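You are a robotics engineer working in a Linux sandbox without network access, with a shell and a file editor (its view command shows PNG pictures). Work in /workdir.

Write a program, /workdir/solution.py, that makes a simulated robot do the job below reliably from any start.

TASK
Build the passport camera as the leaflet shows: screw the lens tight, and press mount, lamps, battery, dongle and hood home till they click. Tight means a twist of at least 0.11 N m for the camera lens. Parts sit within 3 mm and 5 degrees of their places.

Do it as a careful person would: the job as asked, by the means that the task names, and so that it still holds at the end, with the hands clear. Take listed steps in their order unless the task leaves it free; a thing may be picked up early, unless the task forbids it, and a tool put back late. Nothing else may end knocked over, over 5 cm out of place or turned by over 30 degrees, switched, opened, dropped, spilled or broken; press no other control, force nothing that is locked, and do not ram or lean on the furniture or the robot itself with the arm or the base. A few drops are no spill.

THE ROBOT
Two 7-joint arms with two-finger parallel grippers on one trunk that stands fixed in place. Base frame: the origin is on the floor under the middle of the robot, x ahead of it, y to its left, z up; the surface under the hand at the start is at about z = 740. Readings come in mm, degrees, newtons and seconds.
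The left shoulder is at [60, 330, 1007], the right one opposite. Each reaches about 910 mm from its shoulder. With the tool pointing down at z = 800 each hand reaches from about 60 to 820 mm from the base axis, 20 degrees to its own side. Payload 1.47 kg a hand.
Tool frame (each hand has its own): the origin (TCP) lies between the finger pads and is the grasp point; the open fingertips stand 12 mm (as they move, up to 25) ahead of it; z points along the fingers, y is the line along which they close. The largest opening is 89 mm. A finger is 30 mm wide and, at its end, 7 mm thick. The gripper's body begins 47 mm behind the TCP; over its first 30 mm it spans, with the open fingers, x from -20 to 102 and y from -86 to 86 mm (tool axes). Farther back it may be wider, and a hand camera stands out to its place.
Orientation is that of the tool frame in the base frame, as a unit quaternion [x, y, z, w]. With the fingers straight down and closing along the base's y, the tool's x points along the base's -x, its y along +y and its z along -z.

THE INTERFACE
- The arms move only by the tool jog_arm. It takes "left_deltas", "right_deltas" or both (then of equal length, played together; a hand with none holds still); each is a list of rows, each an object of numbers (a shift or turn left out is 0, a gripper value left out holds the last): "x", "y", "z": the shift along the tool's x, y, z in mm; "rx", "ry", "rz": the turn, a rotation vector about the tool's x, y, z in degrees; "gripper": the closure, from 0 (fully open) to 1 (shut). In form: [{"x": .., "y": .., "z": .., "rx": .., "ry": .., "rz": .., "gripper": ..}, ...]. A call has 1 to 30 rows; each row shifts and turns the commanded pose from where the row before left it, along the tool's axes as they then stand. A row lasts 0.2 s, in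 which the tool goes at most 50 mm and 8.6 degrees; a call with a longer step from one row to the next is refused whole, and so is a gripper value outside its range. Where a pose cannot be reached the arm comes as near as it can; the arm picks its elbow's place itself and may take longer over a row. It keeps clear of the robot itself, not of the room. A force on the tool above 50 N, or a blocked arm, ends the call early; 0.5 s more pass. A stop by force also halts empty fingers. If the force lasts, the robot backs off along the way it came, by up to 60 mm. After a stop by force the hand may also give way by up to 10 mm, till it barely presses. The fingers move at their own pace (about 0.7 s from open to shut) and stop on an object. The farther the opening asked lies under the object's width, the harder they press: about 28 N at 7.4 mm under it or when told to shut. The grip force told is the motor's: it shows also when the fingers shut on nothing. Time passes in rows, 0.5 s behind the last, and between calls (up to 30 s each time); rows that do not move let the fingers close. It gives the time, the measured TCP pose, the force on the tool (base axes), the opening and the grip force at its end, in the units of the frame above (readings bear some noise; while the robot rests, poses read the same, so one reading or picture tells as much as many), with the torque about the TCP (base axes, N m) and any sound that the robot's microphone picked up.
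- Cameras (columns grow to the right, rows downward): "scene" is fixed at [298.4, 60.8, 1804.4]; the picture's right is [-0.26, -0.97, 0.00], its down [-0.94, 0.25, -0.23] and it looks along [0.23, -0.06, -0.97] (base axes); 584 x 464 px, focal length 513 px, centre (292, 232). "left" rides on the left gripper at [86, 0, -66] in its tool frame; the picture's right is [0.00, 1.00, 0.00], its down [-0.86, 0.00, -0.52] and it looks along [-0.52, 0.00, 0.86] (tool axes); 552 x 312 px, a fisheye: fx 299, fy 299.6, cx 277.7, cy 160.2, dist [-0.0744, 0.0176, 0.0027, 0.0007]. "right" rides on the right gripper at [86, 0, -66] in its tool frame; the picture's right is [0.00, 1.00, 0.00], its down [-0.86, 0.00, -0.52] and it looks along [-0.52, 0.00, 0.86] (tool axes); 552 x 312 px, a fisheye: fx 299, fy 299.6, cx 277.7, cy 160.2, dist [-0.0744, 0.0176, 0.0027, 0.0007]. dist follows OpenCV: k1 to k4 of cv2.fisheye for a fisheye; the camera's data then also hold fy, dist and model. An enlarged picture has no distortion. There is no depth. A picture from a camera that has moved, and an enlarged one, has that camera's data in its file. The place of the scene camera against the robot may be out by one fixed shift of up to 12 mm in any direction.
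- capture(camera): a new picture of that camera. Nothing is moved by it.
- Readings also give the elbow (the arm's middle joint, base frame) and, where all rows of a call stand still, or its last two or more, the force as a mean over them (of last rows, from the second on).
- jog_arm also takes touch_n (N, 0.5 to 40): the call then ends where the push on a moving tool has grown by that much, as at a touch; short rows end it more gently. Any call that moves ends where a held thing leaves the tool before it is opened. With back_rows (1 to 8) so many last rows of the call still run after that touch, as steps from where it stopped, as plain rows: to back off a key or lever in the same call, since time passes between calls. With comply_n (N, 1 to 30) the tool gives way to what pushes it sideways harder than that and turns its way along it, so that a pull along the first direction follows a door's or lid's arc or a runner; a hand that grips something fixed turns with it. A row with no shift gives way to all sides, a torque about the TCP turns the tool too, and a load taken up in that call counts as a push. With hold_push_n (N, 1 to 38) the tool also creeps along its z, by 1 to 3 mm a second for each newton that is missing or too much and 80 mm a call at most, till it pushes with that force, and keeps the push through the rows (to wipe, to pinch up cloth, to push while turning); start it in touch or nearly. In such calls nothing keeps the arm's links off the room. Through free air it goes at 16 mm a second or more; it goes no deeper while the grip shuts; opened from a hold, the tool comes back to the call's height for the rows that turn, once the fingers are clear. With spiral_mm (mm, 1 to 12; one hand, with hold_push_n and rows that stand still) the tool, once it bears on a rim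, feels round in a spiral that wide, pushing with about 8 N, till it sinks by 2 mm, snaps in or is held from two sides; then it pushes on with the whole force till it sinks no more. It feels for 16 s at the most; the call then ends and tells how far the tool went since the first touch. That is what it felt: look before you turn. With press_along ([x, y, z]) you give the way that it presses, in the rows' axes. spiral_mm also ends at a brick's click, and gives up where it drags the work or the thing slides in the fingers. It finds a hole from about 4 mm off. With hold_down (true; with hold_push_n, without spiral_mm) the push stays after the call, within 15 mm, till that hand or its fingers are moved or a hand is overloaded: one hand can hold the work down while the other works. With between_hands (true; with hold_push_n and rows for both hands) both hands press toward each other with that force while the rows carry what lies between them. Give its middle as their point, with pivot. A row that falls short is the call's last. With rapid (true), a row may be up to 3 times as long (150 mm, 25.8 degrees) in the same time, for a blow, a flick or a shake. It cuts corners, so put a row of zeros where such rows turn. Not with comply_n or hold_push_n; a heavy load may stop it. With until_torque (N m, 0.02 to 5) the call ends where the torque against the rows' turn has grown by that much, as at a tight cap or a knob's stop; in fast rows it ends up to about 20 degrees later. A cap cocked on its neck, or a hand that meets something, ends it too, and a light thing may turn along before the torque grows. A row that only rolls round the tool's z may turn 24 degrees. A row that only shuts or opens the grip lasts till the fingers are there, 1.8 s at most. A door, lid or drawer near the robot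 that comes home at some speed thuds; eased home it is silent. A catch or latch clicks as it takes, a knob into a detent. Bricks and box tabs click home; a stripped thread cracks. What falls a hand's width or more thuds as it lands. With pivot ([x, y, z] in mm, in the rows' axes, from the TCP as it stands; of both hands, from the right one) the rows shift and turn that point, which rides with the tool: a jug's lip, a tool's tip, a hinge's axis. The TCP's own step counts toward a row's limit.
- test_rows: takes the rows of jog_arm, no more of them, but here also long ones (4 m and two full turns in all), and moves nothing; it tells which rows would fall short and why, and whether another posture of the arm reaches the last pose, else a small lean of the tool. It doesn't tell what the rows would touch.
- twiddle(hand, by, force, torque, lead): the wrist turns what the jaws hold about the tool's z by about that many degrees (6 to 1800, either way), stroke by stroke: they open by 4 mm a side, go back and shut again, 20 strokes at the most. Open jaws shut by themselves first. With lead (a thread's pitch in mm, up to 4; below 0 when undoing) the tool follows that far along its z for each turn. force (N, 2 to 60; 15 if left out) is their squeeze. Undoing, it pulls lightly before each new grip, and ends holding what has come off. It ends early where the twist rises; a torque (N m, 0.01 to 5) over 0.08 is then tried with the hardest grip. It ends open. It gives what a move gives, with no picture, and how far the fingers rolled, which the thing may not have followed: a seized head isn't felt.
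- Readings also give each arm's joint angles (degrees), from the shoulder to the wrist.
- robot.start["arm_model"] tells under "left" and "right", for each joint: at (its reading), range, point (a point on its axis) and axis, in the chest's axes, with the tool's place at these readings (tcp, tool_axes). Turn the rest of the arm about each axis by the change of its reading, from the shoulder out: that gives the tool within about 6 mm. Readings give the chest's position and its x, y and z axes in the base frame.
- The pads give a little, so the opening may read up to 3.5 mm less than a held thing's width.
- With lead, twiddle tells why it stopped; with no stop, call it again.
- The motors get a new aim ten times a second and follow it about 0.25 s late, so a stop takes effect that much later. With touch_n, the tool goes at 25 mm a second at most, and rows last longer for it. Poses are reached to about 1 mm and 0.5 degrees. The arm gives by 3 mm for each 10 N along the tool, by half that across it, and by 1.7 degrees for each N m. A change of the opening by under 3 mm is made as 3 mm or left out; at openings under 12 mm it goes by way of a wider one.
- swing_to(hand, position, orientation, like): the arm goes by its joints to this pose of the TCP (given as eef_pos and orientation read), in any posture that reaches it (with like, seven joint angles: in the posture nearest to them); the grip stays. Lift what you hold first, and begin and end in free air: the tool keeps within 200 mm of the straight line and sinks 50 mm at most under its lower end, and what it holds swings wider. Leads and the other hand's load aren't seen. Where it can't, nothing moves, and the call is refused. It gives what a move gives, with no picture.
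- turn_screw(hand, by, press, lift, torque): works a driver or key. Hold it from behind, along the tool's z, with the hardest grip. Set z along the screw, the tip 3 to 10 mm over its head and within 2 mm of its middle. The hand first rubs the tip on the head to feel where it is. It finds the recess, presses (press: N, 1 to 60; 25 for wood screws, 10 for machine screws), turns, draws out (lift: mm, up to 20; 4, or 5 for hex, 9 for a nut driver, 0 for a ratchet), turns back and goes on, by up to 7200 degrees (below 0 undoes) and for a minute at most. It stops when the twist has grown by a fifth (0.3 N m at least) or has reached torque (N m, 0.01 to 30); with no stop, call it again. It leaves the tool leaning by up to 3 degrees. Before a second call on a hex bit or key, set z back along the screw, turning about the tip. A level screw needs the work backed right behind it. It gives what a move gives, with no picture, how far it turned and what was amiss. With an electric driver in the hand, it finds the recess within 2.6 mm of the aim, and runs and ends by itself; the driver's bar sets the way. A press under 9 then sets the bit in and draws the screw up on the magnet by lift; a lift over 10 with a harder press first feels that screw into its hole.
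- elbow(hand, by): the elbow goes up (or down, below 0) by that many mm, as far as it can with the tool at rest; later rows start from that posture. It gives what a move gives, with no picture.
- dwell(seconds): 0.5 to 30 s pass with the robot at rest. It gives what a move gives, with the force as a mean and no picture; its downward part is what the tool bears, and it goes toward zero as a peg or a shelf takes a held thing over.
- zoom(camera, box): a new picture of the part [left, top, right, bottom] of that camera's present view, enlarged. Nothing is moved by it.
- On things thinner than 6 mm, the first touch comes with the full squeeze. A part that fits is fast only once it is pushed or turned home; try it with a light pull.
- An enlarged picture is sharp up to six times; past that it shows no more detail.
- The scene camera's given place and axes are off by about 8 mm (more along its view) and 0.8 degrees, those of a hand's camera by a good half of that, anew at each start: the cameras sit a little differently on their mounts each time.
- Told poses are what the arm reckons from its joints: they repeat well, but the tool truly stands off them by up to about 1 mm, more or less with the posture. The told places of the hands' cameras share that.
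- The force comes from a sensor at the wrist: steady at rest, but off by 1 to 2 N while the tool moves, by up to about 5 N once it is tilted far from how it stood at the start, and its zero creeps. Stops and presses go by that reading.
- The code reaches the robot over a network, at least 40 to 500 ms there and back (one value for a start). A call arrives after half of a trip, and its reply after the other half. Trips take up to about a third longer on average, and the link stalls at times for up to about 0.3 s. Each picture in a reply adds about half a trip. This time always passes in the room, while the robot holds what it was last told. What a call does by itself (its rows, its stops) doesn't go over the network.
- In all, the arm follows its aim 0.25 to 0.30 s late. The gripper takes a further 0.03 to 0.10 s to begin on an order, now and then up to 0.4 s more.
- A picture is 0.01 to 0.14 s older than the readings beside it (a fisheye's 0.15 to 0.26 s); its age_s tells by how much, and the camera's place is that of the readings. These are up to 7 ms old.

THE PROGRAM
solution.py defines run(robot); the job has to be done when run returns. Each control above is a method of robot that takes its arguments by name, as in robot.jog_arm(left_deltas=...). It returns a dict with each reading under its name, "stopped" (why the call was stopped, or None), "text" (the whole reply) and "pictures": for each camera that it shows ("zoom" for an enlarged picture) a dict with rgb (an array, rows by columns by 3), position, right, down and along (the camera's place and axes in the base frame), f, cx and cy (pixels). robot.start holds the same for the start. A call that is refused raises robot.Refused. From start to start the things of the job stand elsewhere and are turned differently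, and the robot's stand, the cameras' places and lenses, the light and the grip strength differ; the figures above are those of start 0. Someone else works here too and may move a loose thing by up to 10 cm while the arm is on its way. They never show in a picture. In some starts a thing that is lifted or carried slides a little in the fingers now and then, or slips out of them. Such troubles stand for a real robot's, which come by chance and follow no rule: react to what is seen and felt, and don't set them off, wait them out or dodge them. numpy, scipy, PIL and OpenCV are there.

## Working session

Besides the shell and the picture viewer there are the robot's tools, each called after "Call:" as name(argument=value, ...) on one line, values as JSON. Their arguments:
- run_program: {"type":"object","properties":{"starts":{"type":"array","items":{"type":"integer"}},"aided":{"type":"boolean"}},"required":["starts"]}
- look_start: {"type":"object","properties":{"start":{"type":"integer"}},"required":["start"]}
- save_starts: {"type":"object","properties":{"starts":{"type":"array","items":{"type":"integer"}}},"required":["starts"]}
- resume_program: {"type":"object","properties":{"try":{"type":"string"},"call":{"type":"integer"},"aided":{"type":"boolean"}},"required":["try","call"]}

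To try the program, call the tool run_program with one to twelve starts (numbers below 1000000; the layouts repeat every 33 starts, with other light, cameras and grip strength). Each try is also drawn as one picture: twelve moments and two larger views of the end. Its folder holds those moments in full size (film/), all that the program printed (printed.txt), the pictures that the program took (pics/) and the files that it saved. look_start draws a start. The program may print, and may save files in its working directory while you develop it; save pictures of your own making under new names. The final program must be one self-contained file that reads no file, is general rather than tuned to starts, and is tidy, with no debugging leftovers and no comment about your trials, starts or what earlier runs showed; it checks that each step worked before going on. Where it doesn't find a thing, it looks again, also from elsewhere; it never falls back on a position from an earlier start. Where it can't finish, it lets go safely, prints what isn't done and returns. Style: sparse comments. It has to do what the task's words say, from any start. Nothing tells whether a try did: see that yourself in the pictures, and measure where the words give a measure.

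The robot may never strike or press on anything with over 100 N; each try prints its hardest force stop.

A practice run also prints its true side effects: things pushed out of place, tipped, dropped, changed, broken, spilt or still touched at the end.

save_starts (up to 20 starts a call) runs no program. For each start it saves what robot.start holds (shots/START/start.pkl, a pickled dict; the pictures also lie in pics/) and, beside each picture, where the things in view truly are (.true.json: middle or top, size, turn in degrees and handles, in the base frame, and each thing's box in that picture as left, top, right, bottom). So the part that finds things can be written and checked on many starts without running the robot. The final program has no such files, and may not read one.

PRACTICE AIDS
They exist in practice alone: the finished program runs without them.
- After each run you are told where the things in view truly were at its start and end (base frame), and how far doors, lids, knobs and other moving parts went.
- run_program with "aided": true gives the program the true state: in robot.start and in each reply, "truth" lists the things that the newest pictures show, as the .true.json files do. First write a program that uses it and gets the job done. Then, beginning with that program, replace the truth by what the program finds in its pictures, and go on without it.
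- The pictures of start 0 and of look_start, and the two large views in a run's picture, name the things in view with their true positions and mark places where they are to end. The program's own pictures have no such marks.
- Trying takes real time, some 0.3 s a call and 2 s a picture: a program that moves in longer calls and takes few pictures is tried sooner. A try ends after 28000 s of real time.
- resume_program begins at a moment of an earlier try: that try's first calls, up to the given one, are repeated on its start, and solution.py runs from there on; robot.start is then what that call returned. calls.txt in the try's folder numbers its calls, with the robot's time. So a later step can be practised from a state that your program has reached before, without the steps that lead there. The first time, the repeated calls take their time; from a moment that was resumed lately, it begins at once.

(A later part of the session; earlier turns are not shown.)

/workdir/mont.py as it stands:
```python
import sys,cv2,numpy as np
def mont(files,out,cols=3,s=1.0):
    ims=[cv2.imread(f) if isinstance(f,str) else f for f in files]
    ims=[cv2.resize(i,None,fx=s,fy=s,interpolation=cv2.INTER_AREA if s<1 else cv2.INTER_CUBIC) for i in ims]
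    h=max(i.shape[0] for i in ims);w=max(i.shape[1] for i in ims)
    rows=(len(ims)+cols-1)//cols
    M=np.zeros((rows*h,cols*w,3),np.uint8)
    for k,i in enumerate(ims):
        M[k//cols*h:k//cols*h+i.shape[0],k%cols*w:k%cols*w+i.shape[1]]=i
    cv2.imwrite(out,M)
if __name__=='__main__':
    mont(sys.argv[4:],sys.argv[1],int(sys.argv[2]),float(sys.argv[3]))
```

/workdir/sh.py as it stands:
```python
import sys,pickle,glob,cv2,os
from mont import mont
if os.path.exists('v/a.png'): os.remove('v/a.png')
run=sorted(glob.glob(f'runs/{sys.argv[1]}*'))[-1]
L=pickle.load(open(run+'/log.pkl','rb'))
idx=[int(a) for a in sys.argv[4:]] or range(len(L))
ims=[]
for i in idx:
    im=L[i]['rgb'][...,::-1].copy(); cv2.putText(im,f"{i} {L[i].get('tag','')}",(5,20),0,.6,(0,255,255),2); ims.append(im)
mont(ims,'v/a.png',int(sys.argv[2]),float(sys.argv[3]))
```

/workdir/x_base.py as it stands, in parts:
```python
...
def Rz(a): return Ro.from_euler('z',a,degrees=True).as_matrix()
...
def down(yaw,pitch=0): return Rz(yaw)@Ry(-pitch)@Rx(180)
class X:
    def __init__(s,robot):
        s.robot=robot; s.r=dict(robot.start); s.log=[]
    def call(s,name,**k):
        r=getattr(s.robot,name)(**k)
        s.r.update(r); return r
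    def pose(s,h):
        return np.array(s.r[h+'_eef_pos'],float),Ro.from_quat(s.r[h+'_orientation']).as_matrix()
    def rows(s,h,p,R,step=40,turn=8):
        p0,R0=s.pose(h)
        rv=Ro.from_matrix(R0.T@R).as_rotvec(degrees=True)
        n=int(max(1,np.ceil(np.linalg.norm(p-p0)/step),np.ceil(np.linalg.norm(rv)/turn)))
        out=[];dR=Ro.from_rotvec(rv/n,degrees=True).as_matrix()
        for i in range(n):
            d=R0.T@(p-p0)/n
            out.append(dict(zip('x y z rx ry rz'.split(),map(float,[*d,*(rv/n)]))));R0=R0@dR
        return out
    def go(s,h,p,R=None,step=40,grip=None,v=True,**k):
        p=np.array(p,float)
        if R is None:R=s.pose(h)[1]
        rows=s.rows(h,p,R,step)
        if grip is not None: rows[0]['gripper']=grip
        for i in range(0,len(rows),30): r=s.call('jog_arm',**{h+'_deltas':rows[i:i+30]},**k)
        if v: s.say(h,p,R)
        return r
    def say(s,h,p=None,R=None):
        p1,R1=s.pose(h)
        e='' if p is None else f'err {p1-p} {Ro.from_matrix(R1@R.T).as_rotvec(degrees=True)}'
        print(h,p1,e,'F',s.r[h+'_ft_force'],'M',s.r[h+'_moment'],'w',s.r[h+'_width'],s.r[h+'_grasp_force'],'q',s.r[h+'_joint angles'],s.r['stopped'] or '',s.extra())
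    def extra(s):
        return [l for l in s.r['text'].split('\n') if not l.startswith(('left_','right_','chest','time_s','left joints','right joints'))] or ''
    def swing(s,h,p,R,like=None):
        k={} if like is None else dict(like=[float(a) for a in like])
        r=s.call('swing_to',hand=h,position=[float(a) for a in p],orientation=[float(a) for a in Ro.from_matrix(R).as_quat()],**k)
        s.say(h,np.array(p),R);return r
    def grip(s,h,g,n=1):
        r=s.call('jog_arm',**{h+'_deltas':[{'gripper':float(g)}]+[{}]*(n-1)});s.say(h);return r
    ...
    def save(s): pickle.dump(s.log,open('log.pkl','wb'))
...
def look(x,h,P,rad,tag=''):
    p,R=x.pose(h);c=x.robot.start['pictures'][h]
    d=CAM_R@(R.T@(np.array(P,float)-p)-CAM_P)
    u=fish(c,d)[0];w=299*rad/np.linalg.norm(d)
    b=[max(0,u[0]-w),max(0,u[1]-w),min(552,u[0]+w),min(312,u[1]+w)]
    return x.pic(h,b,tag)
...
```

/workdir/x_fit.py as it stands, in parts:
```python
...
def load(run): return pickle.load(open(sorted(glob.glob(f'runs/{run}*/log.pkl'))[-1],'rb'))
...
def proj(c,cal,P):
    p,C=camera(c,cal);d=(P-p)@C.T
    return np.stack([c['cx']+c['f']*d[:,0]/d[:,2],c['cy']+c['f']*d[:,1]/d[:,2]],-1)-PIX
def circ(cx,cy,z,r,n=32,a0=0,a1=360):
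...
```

View /workdir/v/a.png

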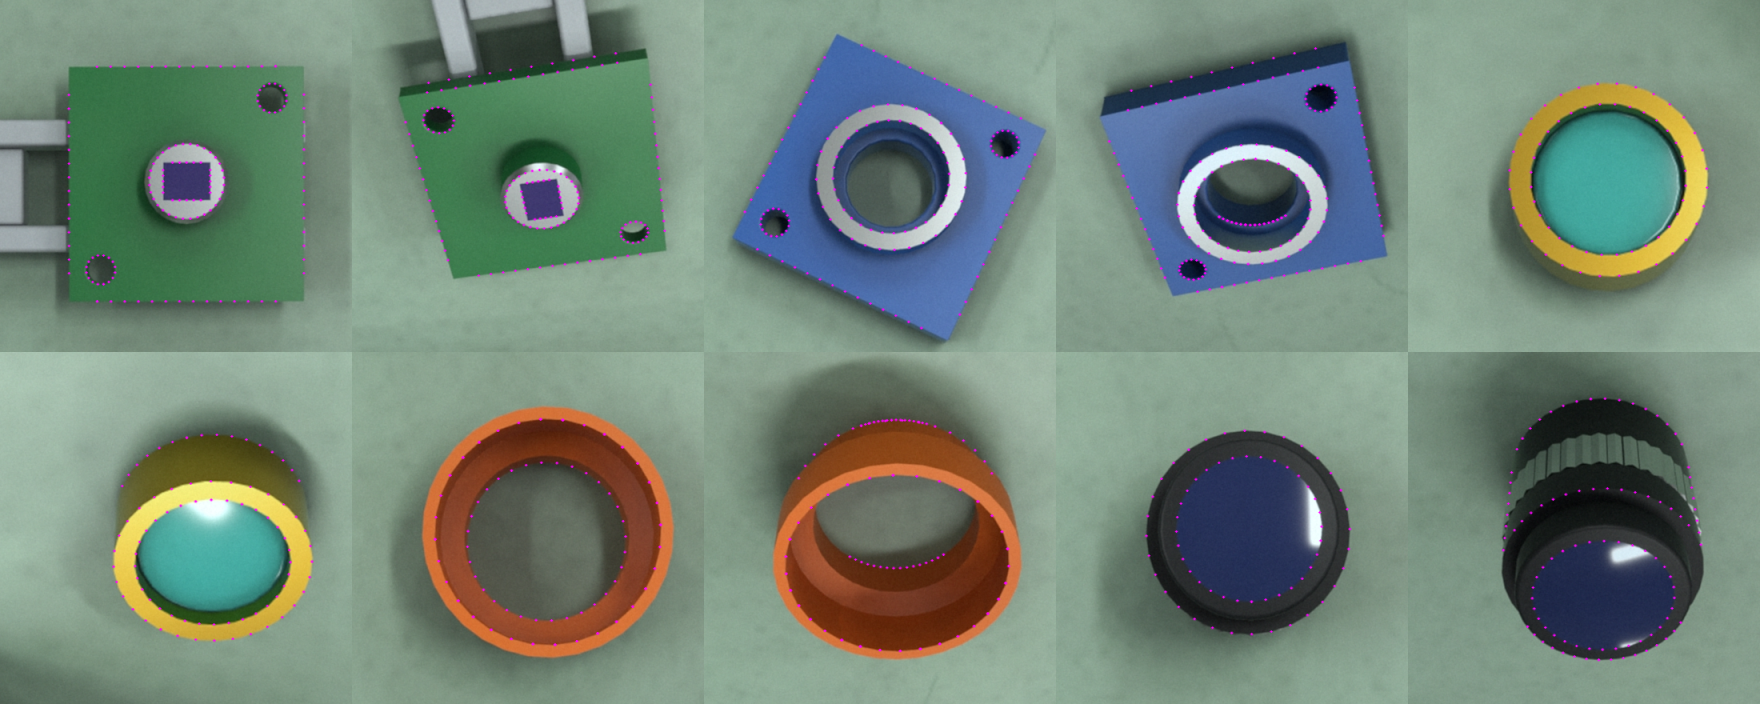

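Call:
run_program(starts=[0], aided=true)

```text
start 0: the program ran to its end; ended at 74 s after 34 calls; force stops 0; side effects: none; picture: runs/006_start0/film.png
truly, at the start (base frame, mm): camera housing middle [619.0, 20.0, 760.0], turned -93.0 degrees; sensor board middle [661.0, 229.0, 756.0], turned -90.0 degrees; lens filter middle [764.0, 160.0, 745.0], turned -23.0 degrees; lens mount middle [802.0, 279.0, 747.0], turned -115.0 degrees; camera lens middle [488.0, 400.0, 762.0], turned -179.0 degrees; lens hood middle [684.0, 438.0, 752.0], turned -8.0 degrees; iris emitter middle [633.0, -265.0, 750.0], turned -179.0 degrees; flash pod middle [605.0, -322.0, 750.0], turned 2.0 degrees; flash pod middle [497.0, -65.0, 750.0], turned -152.0 degrees; flash pod middle [431.0, -70.0, 750.0], turned -15.0 degrees; iris emitter middle [615.0, -196.0, 750.0], turned 93.0 degrees; flash pod middle [495.0, 22.0, 750.0], turned -169.0 degrees; flash pod middle [487.0, -286.0, 750.0], turned -30.0 degrees; flash pod middle [504.0, -226.0, 750.0], turned -75.0 degrees; camera battery middle [685.0, -156.0, 751.0], turned -24.0 degrees; signing dongle middle [424.0, -147.0, 746.0], turned -130.0 degrees
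truly, at the end (base frame, mm): camera housing middle [619.0, 20.0, 760.0], turned -93.0 degrees; sensor board middle [661.0, 229.0, 756.0], turned -90.0 degrees; lens filter middle [764.0, 160.0, 745.0], turned -23.0 degrees; lens mount middle [802.0, 279.0, 747.0], turned -115.0 degrees; camera lens middle [488.0, 400.0, 762.0], turned -179.0 degrees; lens hood middle [684.0, 438.0, 752.0], turned -8.0 degrees; iris emitter middle [633.0, -265.0, 750.0], turned -179.0 degrees; flash pod middle [605.0, -322.0, 750.0], turned 2.0 degrees; flash pod middle [497.0, -65.0, 750.0], turned -152.0 degrees; flash pod middle [431.0, -70.0, 750.0], turned -15.0 degrees; iris emitter middle [615.0, -196.0, 750.0], turned 93.0 degrees; flash pod middle [495.0, 22.0, 750.0], turned -169.0 degrees; flash pod middle [487.0, -286.0, 750.0], turned -30.0 degrees; flash pod middle [504.0, -226.0, 750.0], turned -75.0 degrees; camera battery middle [685.0, -156.0, 751.0], turned -24.0 degrees; signing dongle middle [424.0, -147.0, 746.0], turned -130.0 degrees
 line, as far along as the tool got ["stopped in row 13 (left hand): the force on the tool changed by as much as was asked; the commanded pose now lies on the row's line, as far along as the tool got"]
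left [399.9 200.1 774.8]  F [0.1, -0.1, 0.2] M [0.02, 0.02, 0.0] w 18.0 0.2 q [16.4, 3.2, 4.4, 151.1, -0.7, 25.6, 21.4]  
left [399.8 199.9 765.2]  F [0.1, -0.2, 0.3] M [0.04, -0.01, 0.01] w 18.0 0.1 q [16.4, 5.2, 4.4, 151.1, -1.1, 23.7, 21.7] stopped in row 12 (left hand): the force on the tool changed by as much as was asked; the commanded pose now lies on the row's line, as far along as the tool got ["stopped in row 12 (left hand): the force on the tool changed by as much as was asked; the commanded pose now lies on the row's line, as far along as the tool got"]
left [399.9 200.  774.4]  F [0.0, -0.4, 0.1] M [0.06, 0.0, 0.01] w 0.0 22.5 q [16.4, 3.5, 4.5, 150.6, -0.6, 26.2, 21.4]  
left [400.1 199.9 764.3]  F [0.0, 0.0, 0.3] M [0.01, 0.0, 0.01] w 0.0 22.3 q [16.4, 5.5, 4.4, 150.7, -1.1, 24.2, 21.7] stopped in row 12 (left hand): the force on the tool changed by as much as was asked; the commanded pose now lies on the row's line, as far along as the tool got ["stopped in row 12 (left hand): the force on the tool changed by as much as was asked; the commanded pose now lies on the row's line, as far along as the tool got"]
left [399.6 150.8 850.3] err [-0.4  0.8  0.3] [ 0.   -0.11  0.11] F [0.1, -0.1, -0.1] M [0.0, 0.01, 0.0] w 20.1 0.1 q [19.8, -5.6, 8.1, 144.4, 1.1, 41.1, 27.1]  
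right [ 399.9 -119.7  929.8] err [-0.1  0.3 -0.2] [ 0.04 -0.    0.11] F [1.6, 0.8, -0.3] M [0.05, -0.02, 0.22] w 88.8 0.1 q [93.9, -65.8, -102.3, 149.3, 45.7, 43.2, -139.0]  
left [400.3 149.7 829.5] err [ 0.3 -0.3 -0.5] [0.11 0.   0.11] F [0.1, 0.0, 0.5] M [0.01, 0.01, 0.0] w 20.1 0.1 q [19.7, -2.4, 8.3, 145.1, 0.5, 37.3, 27.6]  
left [400.3 150.1 829.7] err [ 0.3  0.1 -0.3] [-0.49  0.   -0.08] F [-0.2, 0.2, -0.1] M [-0.03, -0.02, 0.01] w 20.1 0.1 q [16.8, -2.6, 11.0, 145.4, 1.3, 37.0, 116.6]  
left [400.2 150.1 830.1] err [0.2 0.1 0.1] [ 0.24 -0.24 -0.08] F [0.1, 0.0, 0.3] M [0.0, 0.02, 0.0] w 88.5 0.0 q [16.8, -2.7, 11.2, 145.2, 0.4, 37.3, 117.5]  
left [400.  149.5 830.4] err [ 0.  -0.5  0.4] [-0.24  0.08  0.08] F [0.0, -0.1, 0.3] M [0.02, 0.0, 0.0] w 53.7 0.0 q [21.3, -2.6, 6.6, 145.2, 0.9, 37.3, -62.8]  
right [ 560.1 -330.5  900.3] err [ 0.1 -0.5  0.3] [-0.13 -0.12  0.1 ] F [1.6, 0.9, -0.4] M [0.06, -0.05, 0.22] w 88.8 0.0 q [-27.0, 50.8, -2.7, 93.2, 72.8, 116.3, -146.2]
```

```bash
cd /workdir; grep stopped runs/006*/printed.txt | cut -c1-80; sed -i "s/('left_','right_','chest'/('stopped','left_','right_','chest'/; s/s.r\['stopped'\] or ''/(s.r['stopped'] or '')[:70]/" x_base.py; python3 - <<'E'
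from x_fit import *
from mont import mont
L=load('006');ims=[]
for k in (0,1,2):
    c=L[k];s=c['state'];p=np.array(s['left_eef_pos']);R=Ro.from_quat(s['left_orientation']).as_matrix()
    ax=0 if k==0 else 1
    U,V=np.meshgrid(np.arange(-120,130,.4),np.arange(-200,40,.4));P=np.zeros((*U.shape,3));P[...,ax]=U;P[...,2]=V
    uv=proj(c,np.zeros(6),P@R.T+p).astype(np.float32)
    im=cv2.remap(c['rgb'][...,::-1].copy(),uv[...,0],uv[...,1],cv2.INTER_CUBIC)
    im=(255*(im/255.)**.6).astype(np.uint8)
    for u in range(-120,130,20):
        for v in range(-200,40,20): cv2.circle(im,(int((u+120)/.4),int((v+200)/.4)),2 if u and v else 4,(0,0,255),-1)
    ims.append(im)
mont(ims,'v/a.png',3)
E
```

```text
left [399.9 199.6 752.2]  F [0.1, 0.2, 0.5] M [-0.01, 0.0, 0.01] w 88.8 0.1 q [1
left [400.1 200.3 758.9]  F [-0.1, -0.1, 0.7] M [0.01, -0.02, 0.01] w 70.8 0.0 q
left [399.9 199.8 762.4]  F [0.1, 0.0, 0.4] M [0.01, 0.0, 0.0] w 52.8 0.0 q [16.
left [399.9 199.9 764.5]  F [0.2, -0.2, 0.4] M [0.03, -0.01, 0.01] w 36.0 0.1 q 
left [399.8 199.9 765.2]  F [0.1, -0.2, 0.3] M [0.04, -0.01, 0.01] w 18.0 0.1 q 
left [400.1 199.9 764.3]  F [0.0, 0.0, 0.3] M [0.01, 0.0, 0.01] w 0.0 22.3 q [16
```

View /workdir/v/a.png

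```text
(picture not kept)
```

```bash
cd /workdir; sed -i "s/c\['f'\]\*d\[:,0\]\/d\[:,2\]/c['f']*d[...,0]\/d[...,2]/; s/c\['f'\]\*d\[:,1\]\/d\[:,2\]/c['f']*d[...,1]\/d[...,2]/" x_fit.py; python3 - <<'E'
from x_fit import *
from mont import mont
L=load('006');ims=[]
for k in (0,1,2):
    c=L[k];s=c['state'];p=np.array(s['left_eef_pos']);R=Ro.from_quat(s['left_orientation']).as_matrix()
    ax=0 if k==0 else 1
    U,V=np.meshgrid(np.arange(-110,120,.4),np.arange(-200,40,.4));P=np.zeros((*U.shape,3));P[...,ax]=U;P[...,2]=V
    uv=proj(c,np.zeros(6),P@R.T+p).astype(np.float32)
    im=cv2.remap(c['rgb'][...,::-1].copy(),uv[...,0],uv[...,1],cv2.INTER_CUBIC)
    im=(255*(im/255.)**.6).astype(np.uint8)
    for u in range(-100,120,20):
        for v in range(-200,40,20): cv2.circle(im,(int((u+110)/.4),int((v+200)/.4)),2 if u and v else 4,(0,0,255),-1)
    ims.append(im)
mont(ims,'v/a.png',3)
E
```

```text
(no output)
```

View /workdir/v/a.png

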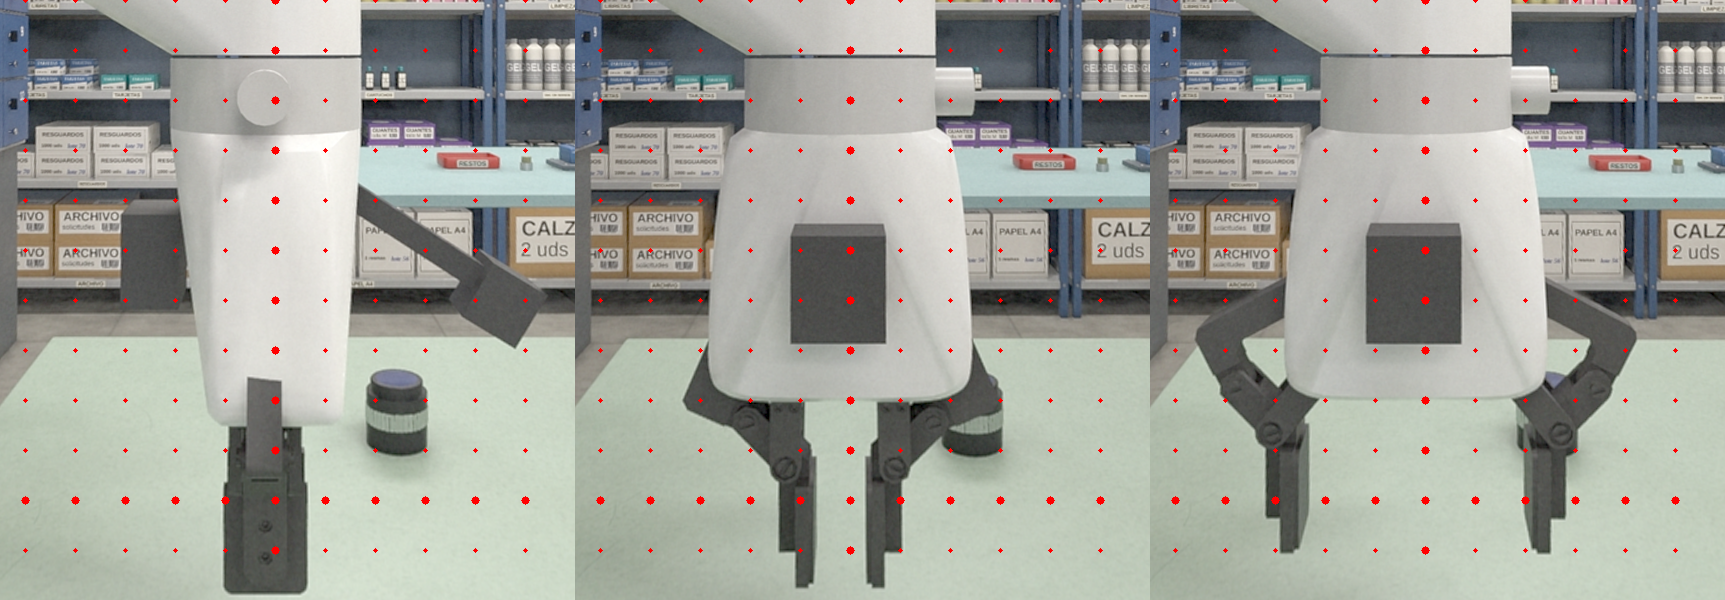

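```bash
cd /workdir; python3 - <<'E'
s=open('x_base.py').read()
s=s.replace("s.robot=robot; s.r=dict(robot.start); s.log=[]","s.robot=robot; s.r=dict(robot.start); s.log=[]; s.cmd={h:s.pose(h) for h in('left','right')}")
s=s.replace("        p0,R0=s.pose(h)\n        rv","        p0,R0=s.cmd[h]\n        rv")
s=s.replace("if R is None:R=s.pose(h)[1]","if R is None:R=s.cmd[h][1]")
s=s.replace("        if v: s.say(h,p,R)","        s.cmd[h]=s.pose(h) if r['stopped'] or k else (p,R)\n        if v: s.say(h,p,R)")
s=s.replace("        s.say(h,np.array(p),R);return r","        s.cmd[h]=(np.array(p,float),R);s.say(h,np.array(p),R);return r")
s=s.replace("print(h,p1,e,'F',s.r[h+'_ft_force'],'M',s.r[h+'_moment'],'w',s.r[h+'_width'],s.r[h+'_grasp_force'],'q',s.r[h+'_joint angles'],","print(h[0],p1,e,'F',s.r[h+'_ft_force'],'w',s.r[h+'_width'],s.r[h+'_grasp_force'],")
s=s.replace("f'err {p1-p} {Ro.from_matrix(R1@R.T).as_rotvec(degrees=True)}'","f'err {p1-p}'")
s+='''
def tip(w): return 25.2-56+np.sqrt(56**2-(w/2-8.5)**2)
def gw(w): return float(np.clip(1-w/88.8,0,1))
def gpose(xy,zlow,yaw,pitch,w):
    R=down(yaw,pitch);a=R@[-15*min(1,pitch/45),0,tip(w)];c=R@[-15,0,tip(w)]
    return np.array([xy[0]-a[0],xy[1]-a[1],zlow-c[2]]),R
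UP=np.array([0,0,1.])
def pick(x,h,xy,zlow,yaw,pitch,w,tag=''):
    print('PICK',tag);p,R=gpose(xy,zlow,yaw,pitch,w)
    x.go(h,p+60*UP,R,grip=gw(w+12),v=False);x.go(h,p,R,step=15,v=False);x.grip(h,1);x.go(h,p+70*UP,R,step=20)
def hover(x,h,xy,zlow,yaw,pitch,w,dz,tag='',rad=45):
    print('HOVER',tag);p,R=gpose(xy,zlow,yaw,pitch,w)
    x.go(h,p+50*UP,R,v=False);x.go(h,p+dz*UP,R,step=15);look(x,h,p+dz*UP+R[:,2]*25,rad,tag);return p,R
def push(x,h,n,spiral=None,rows=5):
    R=x.cmd[h][1];k=dict(hold_push_n=n,press_along=[float(a) for a in R.T@-UP])
    if spiral:k['spiral_mm']=spiral
    x.call('jog_arm',**{h+'_deltas':[{}]*rows},**k);x.cmd[h]=x.pose(h);x.say(h)
def leave(x,h,w):
    x.grip(h,gw(w+8));x.go(h,x.cmd[h][0]+70*UP,step=20,v=False)
def tru(x,*names):
    x.call('capture',camera='scene')
    T=x.r['truth'];T=T['things'] if isinstance(T,dict) else T
    for t in T:
        if any(n in t['name'] for n in names):print('   TRUTH',t['name'],t['centre'],t['yaw'],t['tilt'],t['foot_top_z'])
def HP(a,b): return (Rz(-93.4)@[a,b,0])[:2]+[619.3,20.6]
'''
open('x_base.py','w').write(s)
E
cat x_base.py > solution.py; cat >> solution.py <<'E'
def run(robot):
    x=X(robot)
    x.swing('right',[350,-400,950],down(0),like=[10,0,0,110,0,70,0])
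    x.swing('left',[550,250,900],down(0),like=[10,0,0,110,0,70,0])
    h='left';C=HP(-30,0)
    pick(x,h,(660.3,229.5),749.8,0,0,52,'board')
    p,R=hover(x,h,C,765.8,-3.4,0,52,20,'board',70)
    x.go(h,p-3*UP,step=2,touch_n=4);look(x,h,p+R[:,2]*25,70)
    leave(x,h,52)
    pick(x,h,(801.8,280),741,-25.4,15,52,'mount')
    p,R=hover(x,h,C,771,-3.4,15,52,20,'mount',70)
    x.go(h,p-3*UP,step=2,touch_n=4);look(x,h,p+R[:,2]*25,70)
    for n in(10,20,30,38):push(x,h,n)
    look(x,h,p+R[:,2]*25,70)
    leave(x,h,52)
    pick(x,h,(763.9,161),745.5,-25,10,24,'filter')
    p,R=hover(x,h,C,783.5,-25,10,24,12,'filter')
    x.go(h,p-3*UP,step=2,touch_n=4);look(x,h,p+R[:,2]*25,45)
    leave(x,h,24);look(x,h,[*C,780],45)
    x.go(h,[350,400,950],down(0),v=False)
    tru(x,'board','mount','filter','housing')
    h='right'
    for xy,a,off in(((497,-65),-90,0),((431,-70),-45,1.5)):
        pick(x,h,xy,748,20,0,19,'lamp')
        p,R=hover(x,h,HP(-30+60*np.cos(np.radians(a))+off,60*np.sin(np.radians(a))),774,20,0,19,12,'lamp')
        x.go(h,p-3*UP,step=2,touch_n=4)
        if off: push(x,h,30,4)
        else:
            for n in(10,20,30,38):push(x,h,n)
        look(x,h,p+R[:,2]*25,45)
        leave(x,h,19)
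    x.go(h,[350,-400,950],down(0),v=False)
    tru(x,'pod')
    x.save()
E
```

```text
(no output)
```

Call:
run_program(starts=[0], aided=true)

```text
start 0: the program ran to its end; ended at 136 s after 72 calls; force stops 3, the hardest at 50 N; side effects: none; picture: runs/007_start0/film.png
truly, at the start (base frame, mm): camera housing middle [619.0, 20.0, 760.0], turned -93.0 degrees; sensor board middle [661.0, 229.0, 756.0], turned -90.0 degrees; lens filter middle [764.0, 160.0, 745.0], turned -23.0 degrees; lens mount middle [802.0, 279.0, 747.0], turned -115.0 degrees; camera lens middle [488.0, 400.0, 762.0], turned -179.0 degrees; lens hood middle [684.0, 438.0, 752.0], turned -8.0 degrees; iris emitter middle [633.0, -265.0, 750.0], turned -179.0 degrees; flash pod middle [605.0, -322.0, 750.0], turned 2.0 degrees; flash pod middle [497.0, -65.0, 750.0], turned -152.0 degrees; flash pod middle [431.0, -70.0, 750.0], turned -15.0 degrees; iris emitter middle [615.0, -196.0, 750.0], turned 93.0 degrees; flash pod middle [495.0, 22.0, 750.0], turned -169.0 degrees; flash pod middle [487.0, -286.0, 750.0], turned -30.0 degrees; flash pod middle [504.0, -226.0, 750.0], turned -75.0 degrees; camera battery middle [685.0, -156.0, 751.0], turned -24.0 degrees; signing dongle middle [424.0, -147.0, 746.0], turned -130.0 degrees
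truly, at the end (base frame, mm): camera housing middle [619.0, 21.0, 760.0], turned -93.0 degrees; sensor board middle [621.0, 50.0, 772.0], turned -93.0 degrees; lens filter middle [765.0, 160.0, 745.0], turned -23.0 degrees; lens mount middle [621.0, 50.0, 777.0], turned -93.0 degrees; camera lens middle [488.0, 400.0, 762.0], turned -179.0 degrees; lens hood middle [684.0, 438.0, 752.0], turned -8.0 degrees; iris emitter middle [633.0, -265.0, 750.0], turned -179.0 degrees; flash pod middle [605.0, -322.0, 750.0], turned 2.0 degrees; flash pod middle [561.0, 54.0, 776.0], turned -149.0 degrees; flash pod middle [574.0, 20.0, 782.0], turned -15.0 degrees; iris emitter middle [615.0, -196.0, 750.0], turned 93.0 degrees; flash pod middle [495.0, 22.0, 750.0], turned -169.0 degrees; flash pod middle [487.0, -286.0, 750.0], turned -30.0 degrees; flash pod middle [504.0, -226.0, 750.0], turned -75.0 degrees; camera battery middle [685.0, -156.0, 751.0], turned -24.0 degrees; signing dongle middle [424.0, -147.0, 746.0], turned -130.0 degrees
TRUTH camera housing [619.0, 20.0, 760.0] -93.0 0 [740.0, 781.0]
   TRUTH sensor board [621.0, 50.0, 772.0] -93.0 0 [766.0, 777.0]
   TRUTH lens filter [765.0, 160.0, 745.0] -23.0 0 [740.0, 750.0]
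   TRUTH lens mount [621.0, 50.0, 777.0] -93.0 0 [770.0, 784.0]
PICK lamp
r [496.1 -63.9 773.4]  F [-0.1, 0.2, 0.3] w 18.9 28.1  ['stops so far: 2, the hardest at 50 N']
r [495.9 -64.5 843.9] err [-1.1   0.5   0.71] F [-0.3, -0.2, 0.0] w 18.9 27.5  ['stops so far: 2, the hardest at 50 N']
HOVER lamp
r [559.5  56.  811.5] err [-1.68  1.89  0.31] F [0.0, -0.1, 0.0] w 18.9 27.6  ['stops so far: 2, the hardest at 50 N']
r [560.1  55.  804.5] err [-1.08  0.89  8.31] F [-0.2, -0.3, 0.2] w 18.9 27.4 stopped in row 7 (right hand): the force on the tool changed by as muc ['stops so far: 2, the hardest at 50 N']
r [560.3  55.1 804.5]  F [-4.2, -4.4, 10.6] w 18.9 27.7  ['stops so far: 2, the hardest at 50 N']
r [560.7  54.7 804.1]  F [-9.0, -8.0, 19.9] w 18.9 28.0  ['stops so far: 2, the hardest at 50 N']
r [561.3  55.  797.4]  F [-12.3, -11.3, 30.8] w 18.9 28.4  ['heard: snap', 'stops so far: 2, the hardest at 50 N']
r [561.3  55.  797.4]  F [-16.4, -14.2, 38.7] w 18.9 27.6  ['stops so far: 2, the hardest at 50 N']
r [561.5  54.6 797.4]  F [-0.1, -0.1, 0.0] w 27.6 0.0  ['stops so far: 2, the hardest at 50 N']
PICK lamp
r [429.1 -69.8 765.8]  F [-0.4, -0.2, 1.1] w 18.9 27.7  ['stops so far: 3, the hardest at 50 N']
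r [431.7 -70.2 843. ] err [ 0.7  -0.2  -0.19] F [-0.1, -0.1, -0.1] w 18.9 28.6  ['stops so far: 3, the hardest at 50 N']
HOVER lamp
r [576.6  10.2 810.3] err [ 0.48  0.99 -0.89] F [0.0, -0.2, 0.1] w 18.9 27.8  ['stops so far: 3, the hardest at 50 N']
r [577.2  10.5 797.5] err [1.08 1.29 1.31] F [-0.2, -0.2, 0.2] w 18.9 27.6 stopped in row 8 (right hand): the force on the tool changed by as muc ['stops so far: 3, the hardest at 50 N']
r [573.3  20.  797.7]  F [-5.2, -2.8, 9.3] w 18.9 27.7  ['the right tool went since the first touch: [-3.9, 9.6, -0.1]', 'stops so far: 3, the hardest at 50 N']
r [573.3  19.3 797.4]  F [0.2, -1.4, -0.2] w 27.3 0.0  ['stops so far: 3, the hardest at 50 N']
   TRUTH flash pod [605.0, -322.0, 750.0] 2.0 0 [740.0, 761.0]
   TRUTH flash pod [561.0, 54.0, 776.0] -149.0 0 [766.0, 787.0]
   TRUTH flash pod [574.0, 20.0, 782.0] -15.0 0 [772.0, 793.0]
   TRUTH flash pod [495.0, 22.0, 750.0] -169.0 0 [740.0, 761.0]
   TRUTH flash pod [487.0, -286.0, 750.0] -30.0 0 [740.0, 761.0]
   TRUTH flash pod [504.0, -226.0, 750.0] -75.0 0 [740.0, 761.0]
```

```bash
cd /workdir; head -38 runs/007*/printed.txt | cut -c1-250; python3 sh.py 007 4 0.75
```

```text
r [ 350.4 -399.8  949.6] err [ 0.4  0.2 -0.4] F [0.3, 0.1, 0.0] w 88.8 0.0  
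l [550.2 249.8 900. ] err [ 0.2 -0.2  0. ] F [-0.1, 0.0, 0.3] w 88.8 0.1  
PICK board
l [660.7 229.8 772.6]  F [0.0, 0.1, 2.1] w 51.9 27.9  
l [660.4 229.6 841.5] err [ 0.1  0.1 -0.7] F [0.1, 0.1, -0.2] w 51.9 28.0  
HOVER board
l [620.7  50.4 808.1] err [-0.38 -0.15 -0.1 ] F [0.1, 0.0, -0.1] w 51.9 28.3  
l [621.2  50.4 788.7] err [ 0.12 -0.15  3.5 ] F [0.0, 0.1, 0.2] w 51.9 27.6 stopped in row 12 (left hand): the force on the tool changed by as muc 
l [621.2  50.4 788.7]  F [-0.2, -0.1, 0.3] w 60.0 0.1  
PICK mount
l [800.7 280.5 766. ]  F [0.1, 0.3, -0.2] w 51.9 28.3  
l [800.4 280.6 836. ] err [-0.53  0.19 -0.51] F [-0.4, 0.6, -1.1] w 51.9 27.9  
HOVER mount
l [619.9  50.9 816.2] err [-0.21  0.3  -0.31] F [0.3, 0.4, -0.9] w 51.9 28.1  
l [620.3  50.8 797.4] err [0.19 0.2  3.89] F [-0.1, 0.1, 0.1] w 51.9 27.4 stopped in row 12 (left hand): the force on the tool changed by as muc 
l [620.4  50.6 797.2]  F [-5.2, 3.0, 9.4] w 51.9 27.9  
l [619.8  51.  795.9]  F [-10.2, 5.8, 18.4] w 51.9 28.3  ['heard: snap']
l [622.1  51.  791.8]  F [0.0, 0.4, 0.6] w 51.9 28.3 stopped in row 4 (left hand): the force on the tool passed its limit a ['stops so far: 1, the hardest at 50 N']
l [622.4  51.  791.7]  F [-1.2, 0.9, 0.5] w 51.9 27.9 stopped in row 5 (left hand): the force on the tool passed its limit a ['stops so far: 2, the hardest at 50 N']
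l [623.2  50.6 790.9]  F [-0.3, 0.1, -0.4] w 60.3 0.0  ['stops so far: 2, the hardest at 50 N']
PICK filter
l [764.6 161.1 776.4]  F [0.3, 0.2, 3.5] w 0.0 21.8  ['stops so far: 2, the hardest at 50 N']
l [763.3 161.3 813. ] err [  0.37  -0.15 -29.81] F [0.0, 0.3, -0.1] w 0.0 20.9 stopped in row 3 (left hand): the held thing left the tool; the comman ['stops so far: 2, the hardest at 50 N']
HOVER filter
l [620.2  50.8 823.3] err [ 0.09 -0.2   0.49] F [-0.3, 0.1, 0.3] w 0.0 20.3  ['stops so far: 2, the hardest at 50 N']
l [620.4  50.8 808.8] err [ 0.29 -0.2   0.99] F [1.3, 0.5, 1.6] w 0.0 20.3  ['stops so far: 2, the hardest at 50 N']
l [619.5  50.  809. ]  F [0.1, -0.3, 2.7] w 32.4 0.0  ['stops so far: 2, the hardest at 50 N']
   TRUTH camera housing [619.0, 20.0, 760.0] -93.0 0 [740.0, 781.0]
   TRUTH sensor board [621.0, 50.0, 772.0] -93.0 0 [766.0, 777.0]
   TRUTH lens filter [765.0, 160.0, 745.0] -23.0 0 [740.0, 750.0]
   TRUTH lens mount [621.0, 50.0, 777.0] -93.0 0 [770.0, 784.0]
PICK lamp
r [496.1 -63.9 773.4]  F [-0.1, 0.2, 0.3] w 18.9 28.1  ['stops so far: 2, the hardest at 50 N']
r [495.9 -64.5 843.9] err [-1.1   0.5   0.71] F [-0.3, -0.2, 0.0] w 18.9 27.5  ['stops so far: 2, the hardest at 50 N']
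HOVER lamp
r [559.5  56.  811.5] err [-1.68  1.89  0.31] F [0.0, -0.1, 0.0] w 18.9 27.6  ['stops so far: 2, the hardest at 50 N']
r [560.1  55.  804.5] err [-1.08  0.89  8.31] F [-0.2, -0.3, 0.2] w 18.9 27.4 stopped in row 7 (right hand): the force on the tool changed by as muc ['stops so far: 2, the hardest at 50 N']
r [560.3  55.1 804.5]  F [-4.2, -4.4, 10.6] w 18.9 27.7  ['stops so far: 2, the hardest at 50 N']
```

View /workdir/v/a.png

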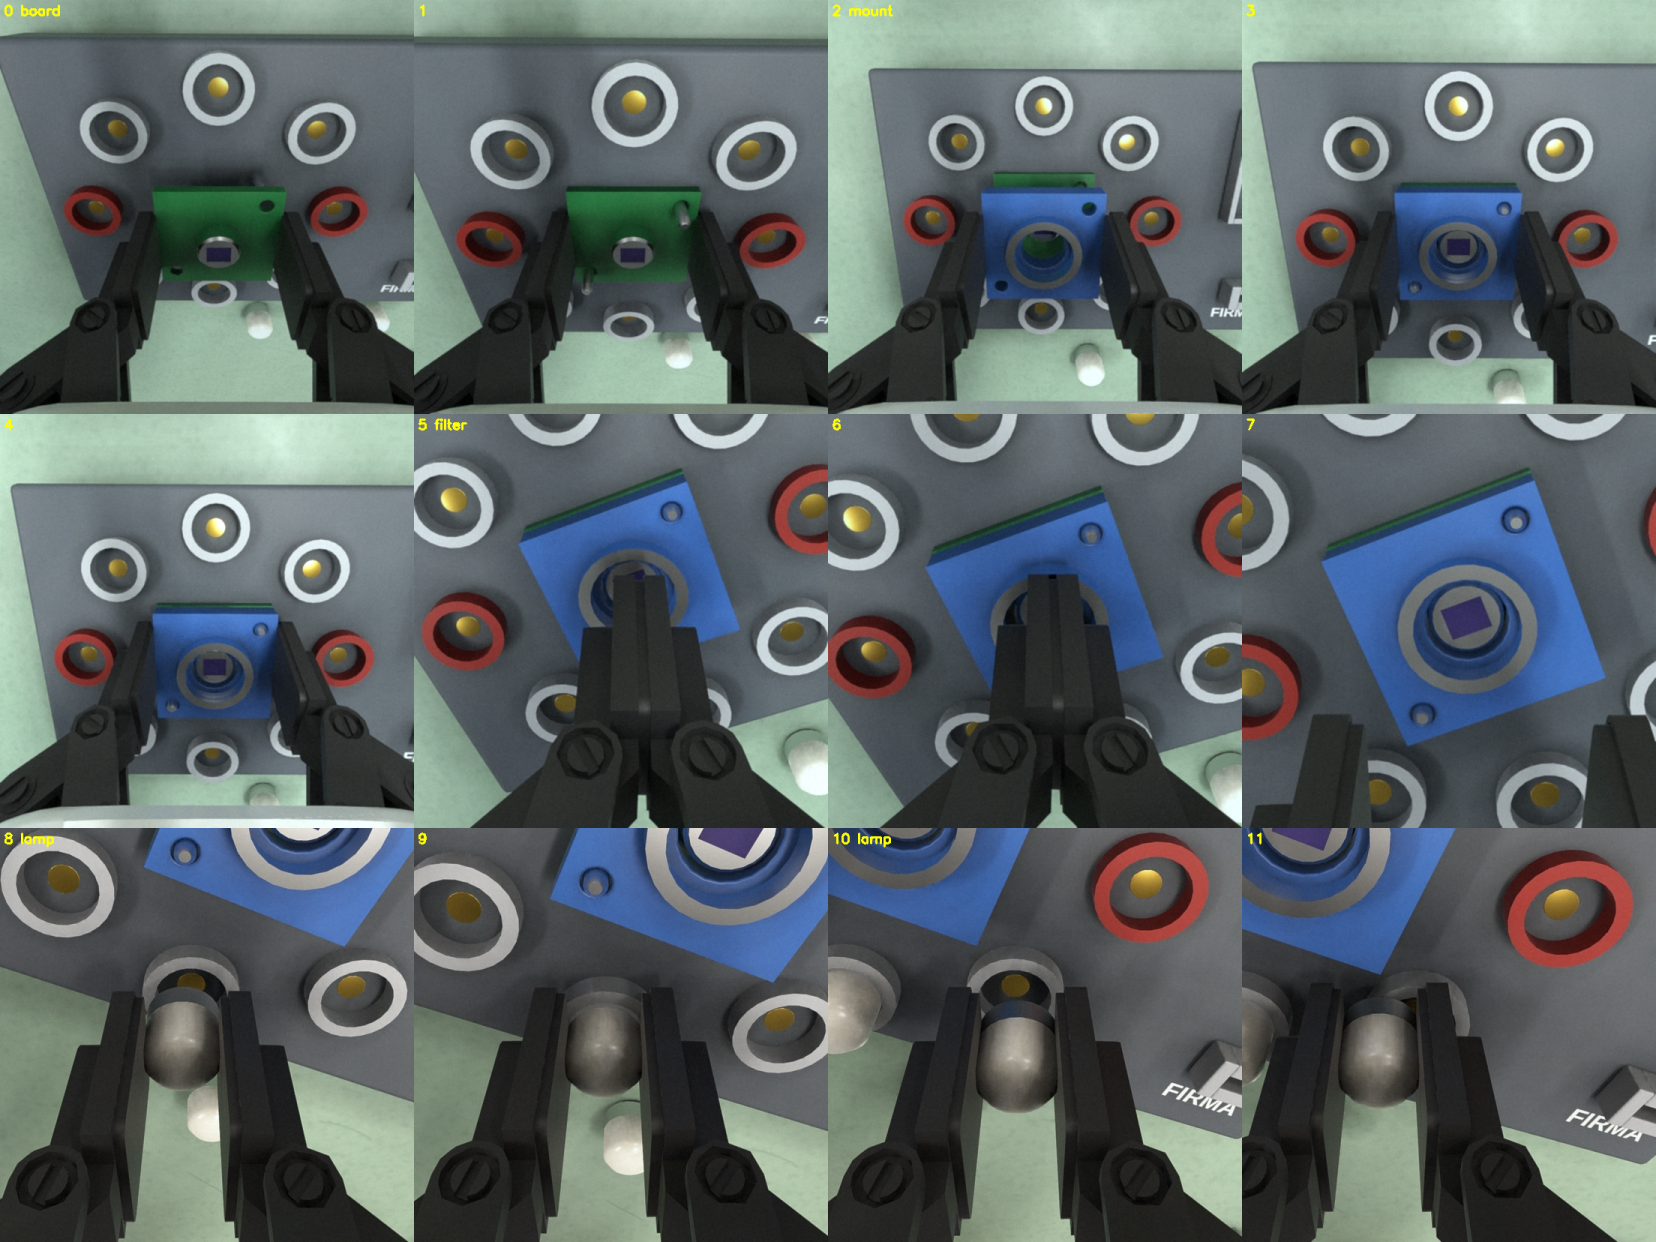

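```bash
cd /workdir; python3 - <<'E'
s=open('x_base.py').read()
s=s.replace("        s.cmd[h]=s.pose(h) if r['stopped'] or k else (p,R)\n","""        if r['stopped'] or k: s.cmd[h]=s.pose(h);s.n[h]=0
        else:
            s.n[h]+=1;m,M=s.pose(h);a=1/s.n[h]
            s.cmd[h]=(p+a*(m-p),Ro.from_rotvec(a*Ro.from_matrix(M@R.T).as_rotvec()).as_matrix()@R)
""")
s=s.replace("s.log=[];","s.log=[]; s.n={'left':1,'right':1};")
s=s.replace("s.cmd[h]=(np.array(p,float),R);","s.cmd[h]=(np.array(p,float),R);s.n[h]=20;")
s=s.replace("('stopped','left_'","('stops so','stopped','left_'")
s=s.replace("""def push(x,h,n,spiral=None,rows=5):""","""def push(x,h,n,spiral=None,rows=5,lean=0,comply=None):""")
s=s.replace("R.T@-UP])","R.T@(-UP-lean*radial(x,h))])\n    if comply:k['comply_n']=comply\n    t=x.r['time_s'];x.n[h]=0")
s=s.replace("x.cmd[h]=x.pose(h);x.say(h)","x.cmd[h]=x.pose(h);print(' push',n,spiral,lean,comply,round(x.r['time_s']-t,1),end=' ');x.say(h)")
s+='''
def radial(x,h):
    d=x.pose(h)[0]-[60,330 if h=='left' else -330,0];d[2]=0;return d/np.linalg.norm(d)
'''
open('x_base.py','w').write(s)
E
cat x_base.py > solution.py; cat >> solution.py <<'E'
def run(robot):
    x=X(robot)
    x.swing('right',[350,-400,950],down(0),like=[10,0,0,110,0,70,0])
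    x.swing('left',[550,250,900],down(0),like=[10,0,0,110,0,70,0])
    h='left';C=HP(-30,0)
    pick(x,h,(660.3,229.5),749.8,0,0,52,'board')
    p,R=hover(x,h,C,765.8,-3.4,0,52,20,'board',70)
    x.go(h,p-3*UP,step=2,touch_n=4)
    leave(x,h,52)
    pick(x,h,(801.8,280),741,-25.4,15,52,'mount')
    p,R=hover(x,h,C,771,-3.4,15,52,20,'mount',70)
    x.go(h,p-3*UP,step=2,touch_n=4)
    for n in(10,14,18,22):
        push(x,h,n,lean=.25)
        if 'snap' in x.r['text']:break
    leave(x,h,52)
    pick(x,h,(763.9,161),745.5,-25,10,24,'filter')
    p,R=hover(x,h,C,783.5,-25,10,24,12,'filter')
    x.go(h,p-3*UP,step=2,touch_n=4);push(x,h,8,2);look(x,h,p+R[:,2]*25,45)
    leave(x,h,24);look(x,h,[*C,780],45)
    x.go(h,[350,400,950],down(0),v=False)
    tru(x,'filter')
    h='right'
    for xy,a,off,k in(((497,-65),-90,(0,0),dict(n=20,spiral=2)),((431,-70),-45,(1.5,0),dict(n=20,spiral=3)),((495,22),-135,(0,1.5),dict(n=20,spiral=2,lean=.25)),((615,-196),0,(-1,0),dict(n=15,comply=2,rows=10)),((504,-226),45,(0,-1),dict(n=15,lean=.25,rows=10))):
        pick(x,h,xy,748,20,0,19,'lamp')
        p,R=hover(x,h,HP(-30+60*np.cos(np.radians(a)),60*np.sin(np.radians(a)))+off,774,20,0,19,12,f'lamp{off}')
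        x.go(h,p-3*UP,step=2,touch_n=4)
        try: push(x,h,**k)
        except robot.Refused as e: print(e)
        if 'snap' not in x.r['text']: push(x,h,28,2)
        leave(x,h,19)
    pick(x,h,(685,-156),750,66,0,34,'batt')
    p,R=hover(x,h,HP(88,30),776,-3.4,0,34,12,'batt',60)
    x.go(h,p-3*UP,step=2,touch_n=4);push(x,h,25,3)
    look(x,h,p+R[:,2]*25,60)
    leave(x,h,34)
    x.go(h,[350,-400,950],down(0),v=False)
    h='left'
    pick(x,h,(488,400.7),758,0,0,42,'lens')
    p,R=hover(x,h,C,796,0,0,42,14,'lens',60)
    x.go(h,p-3*UP,step=2,touch_n=4);look(x,h,p+R[:,2]*25,60)
    tru(x,'lens','batt')
    x.save()
E
```

```text
(no output)
```

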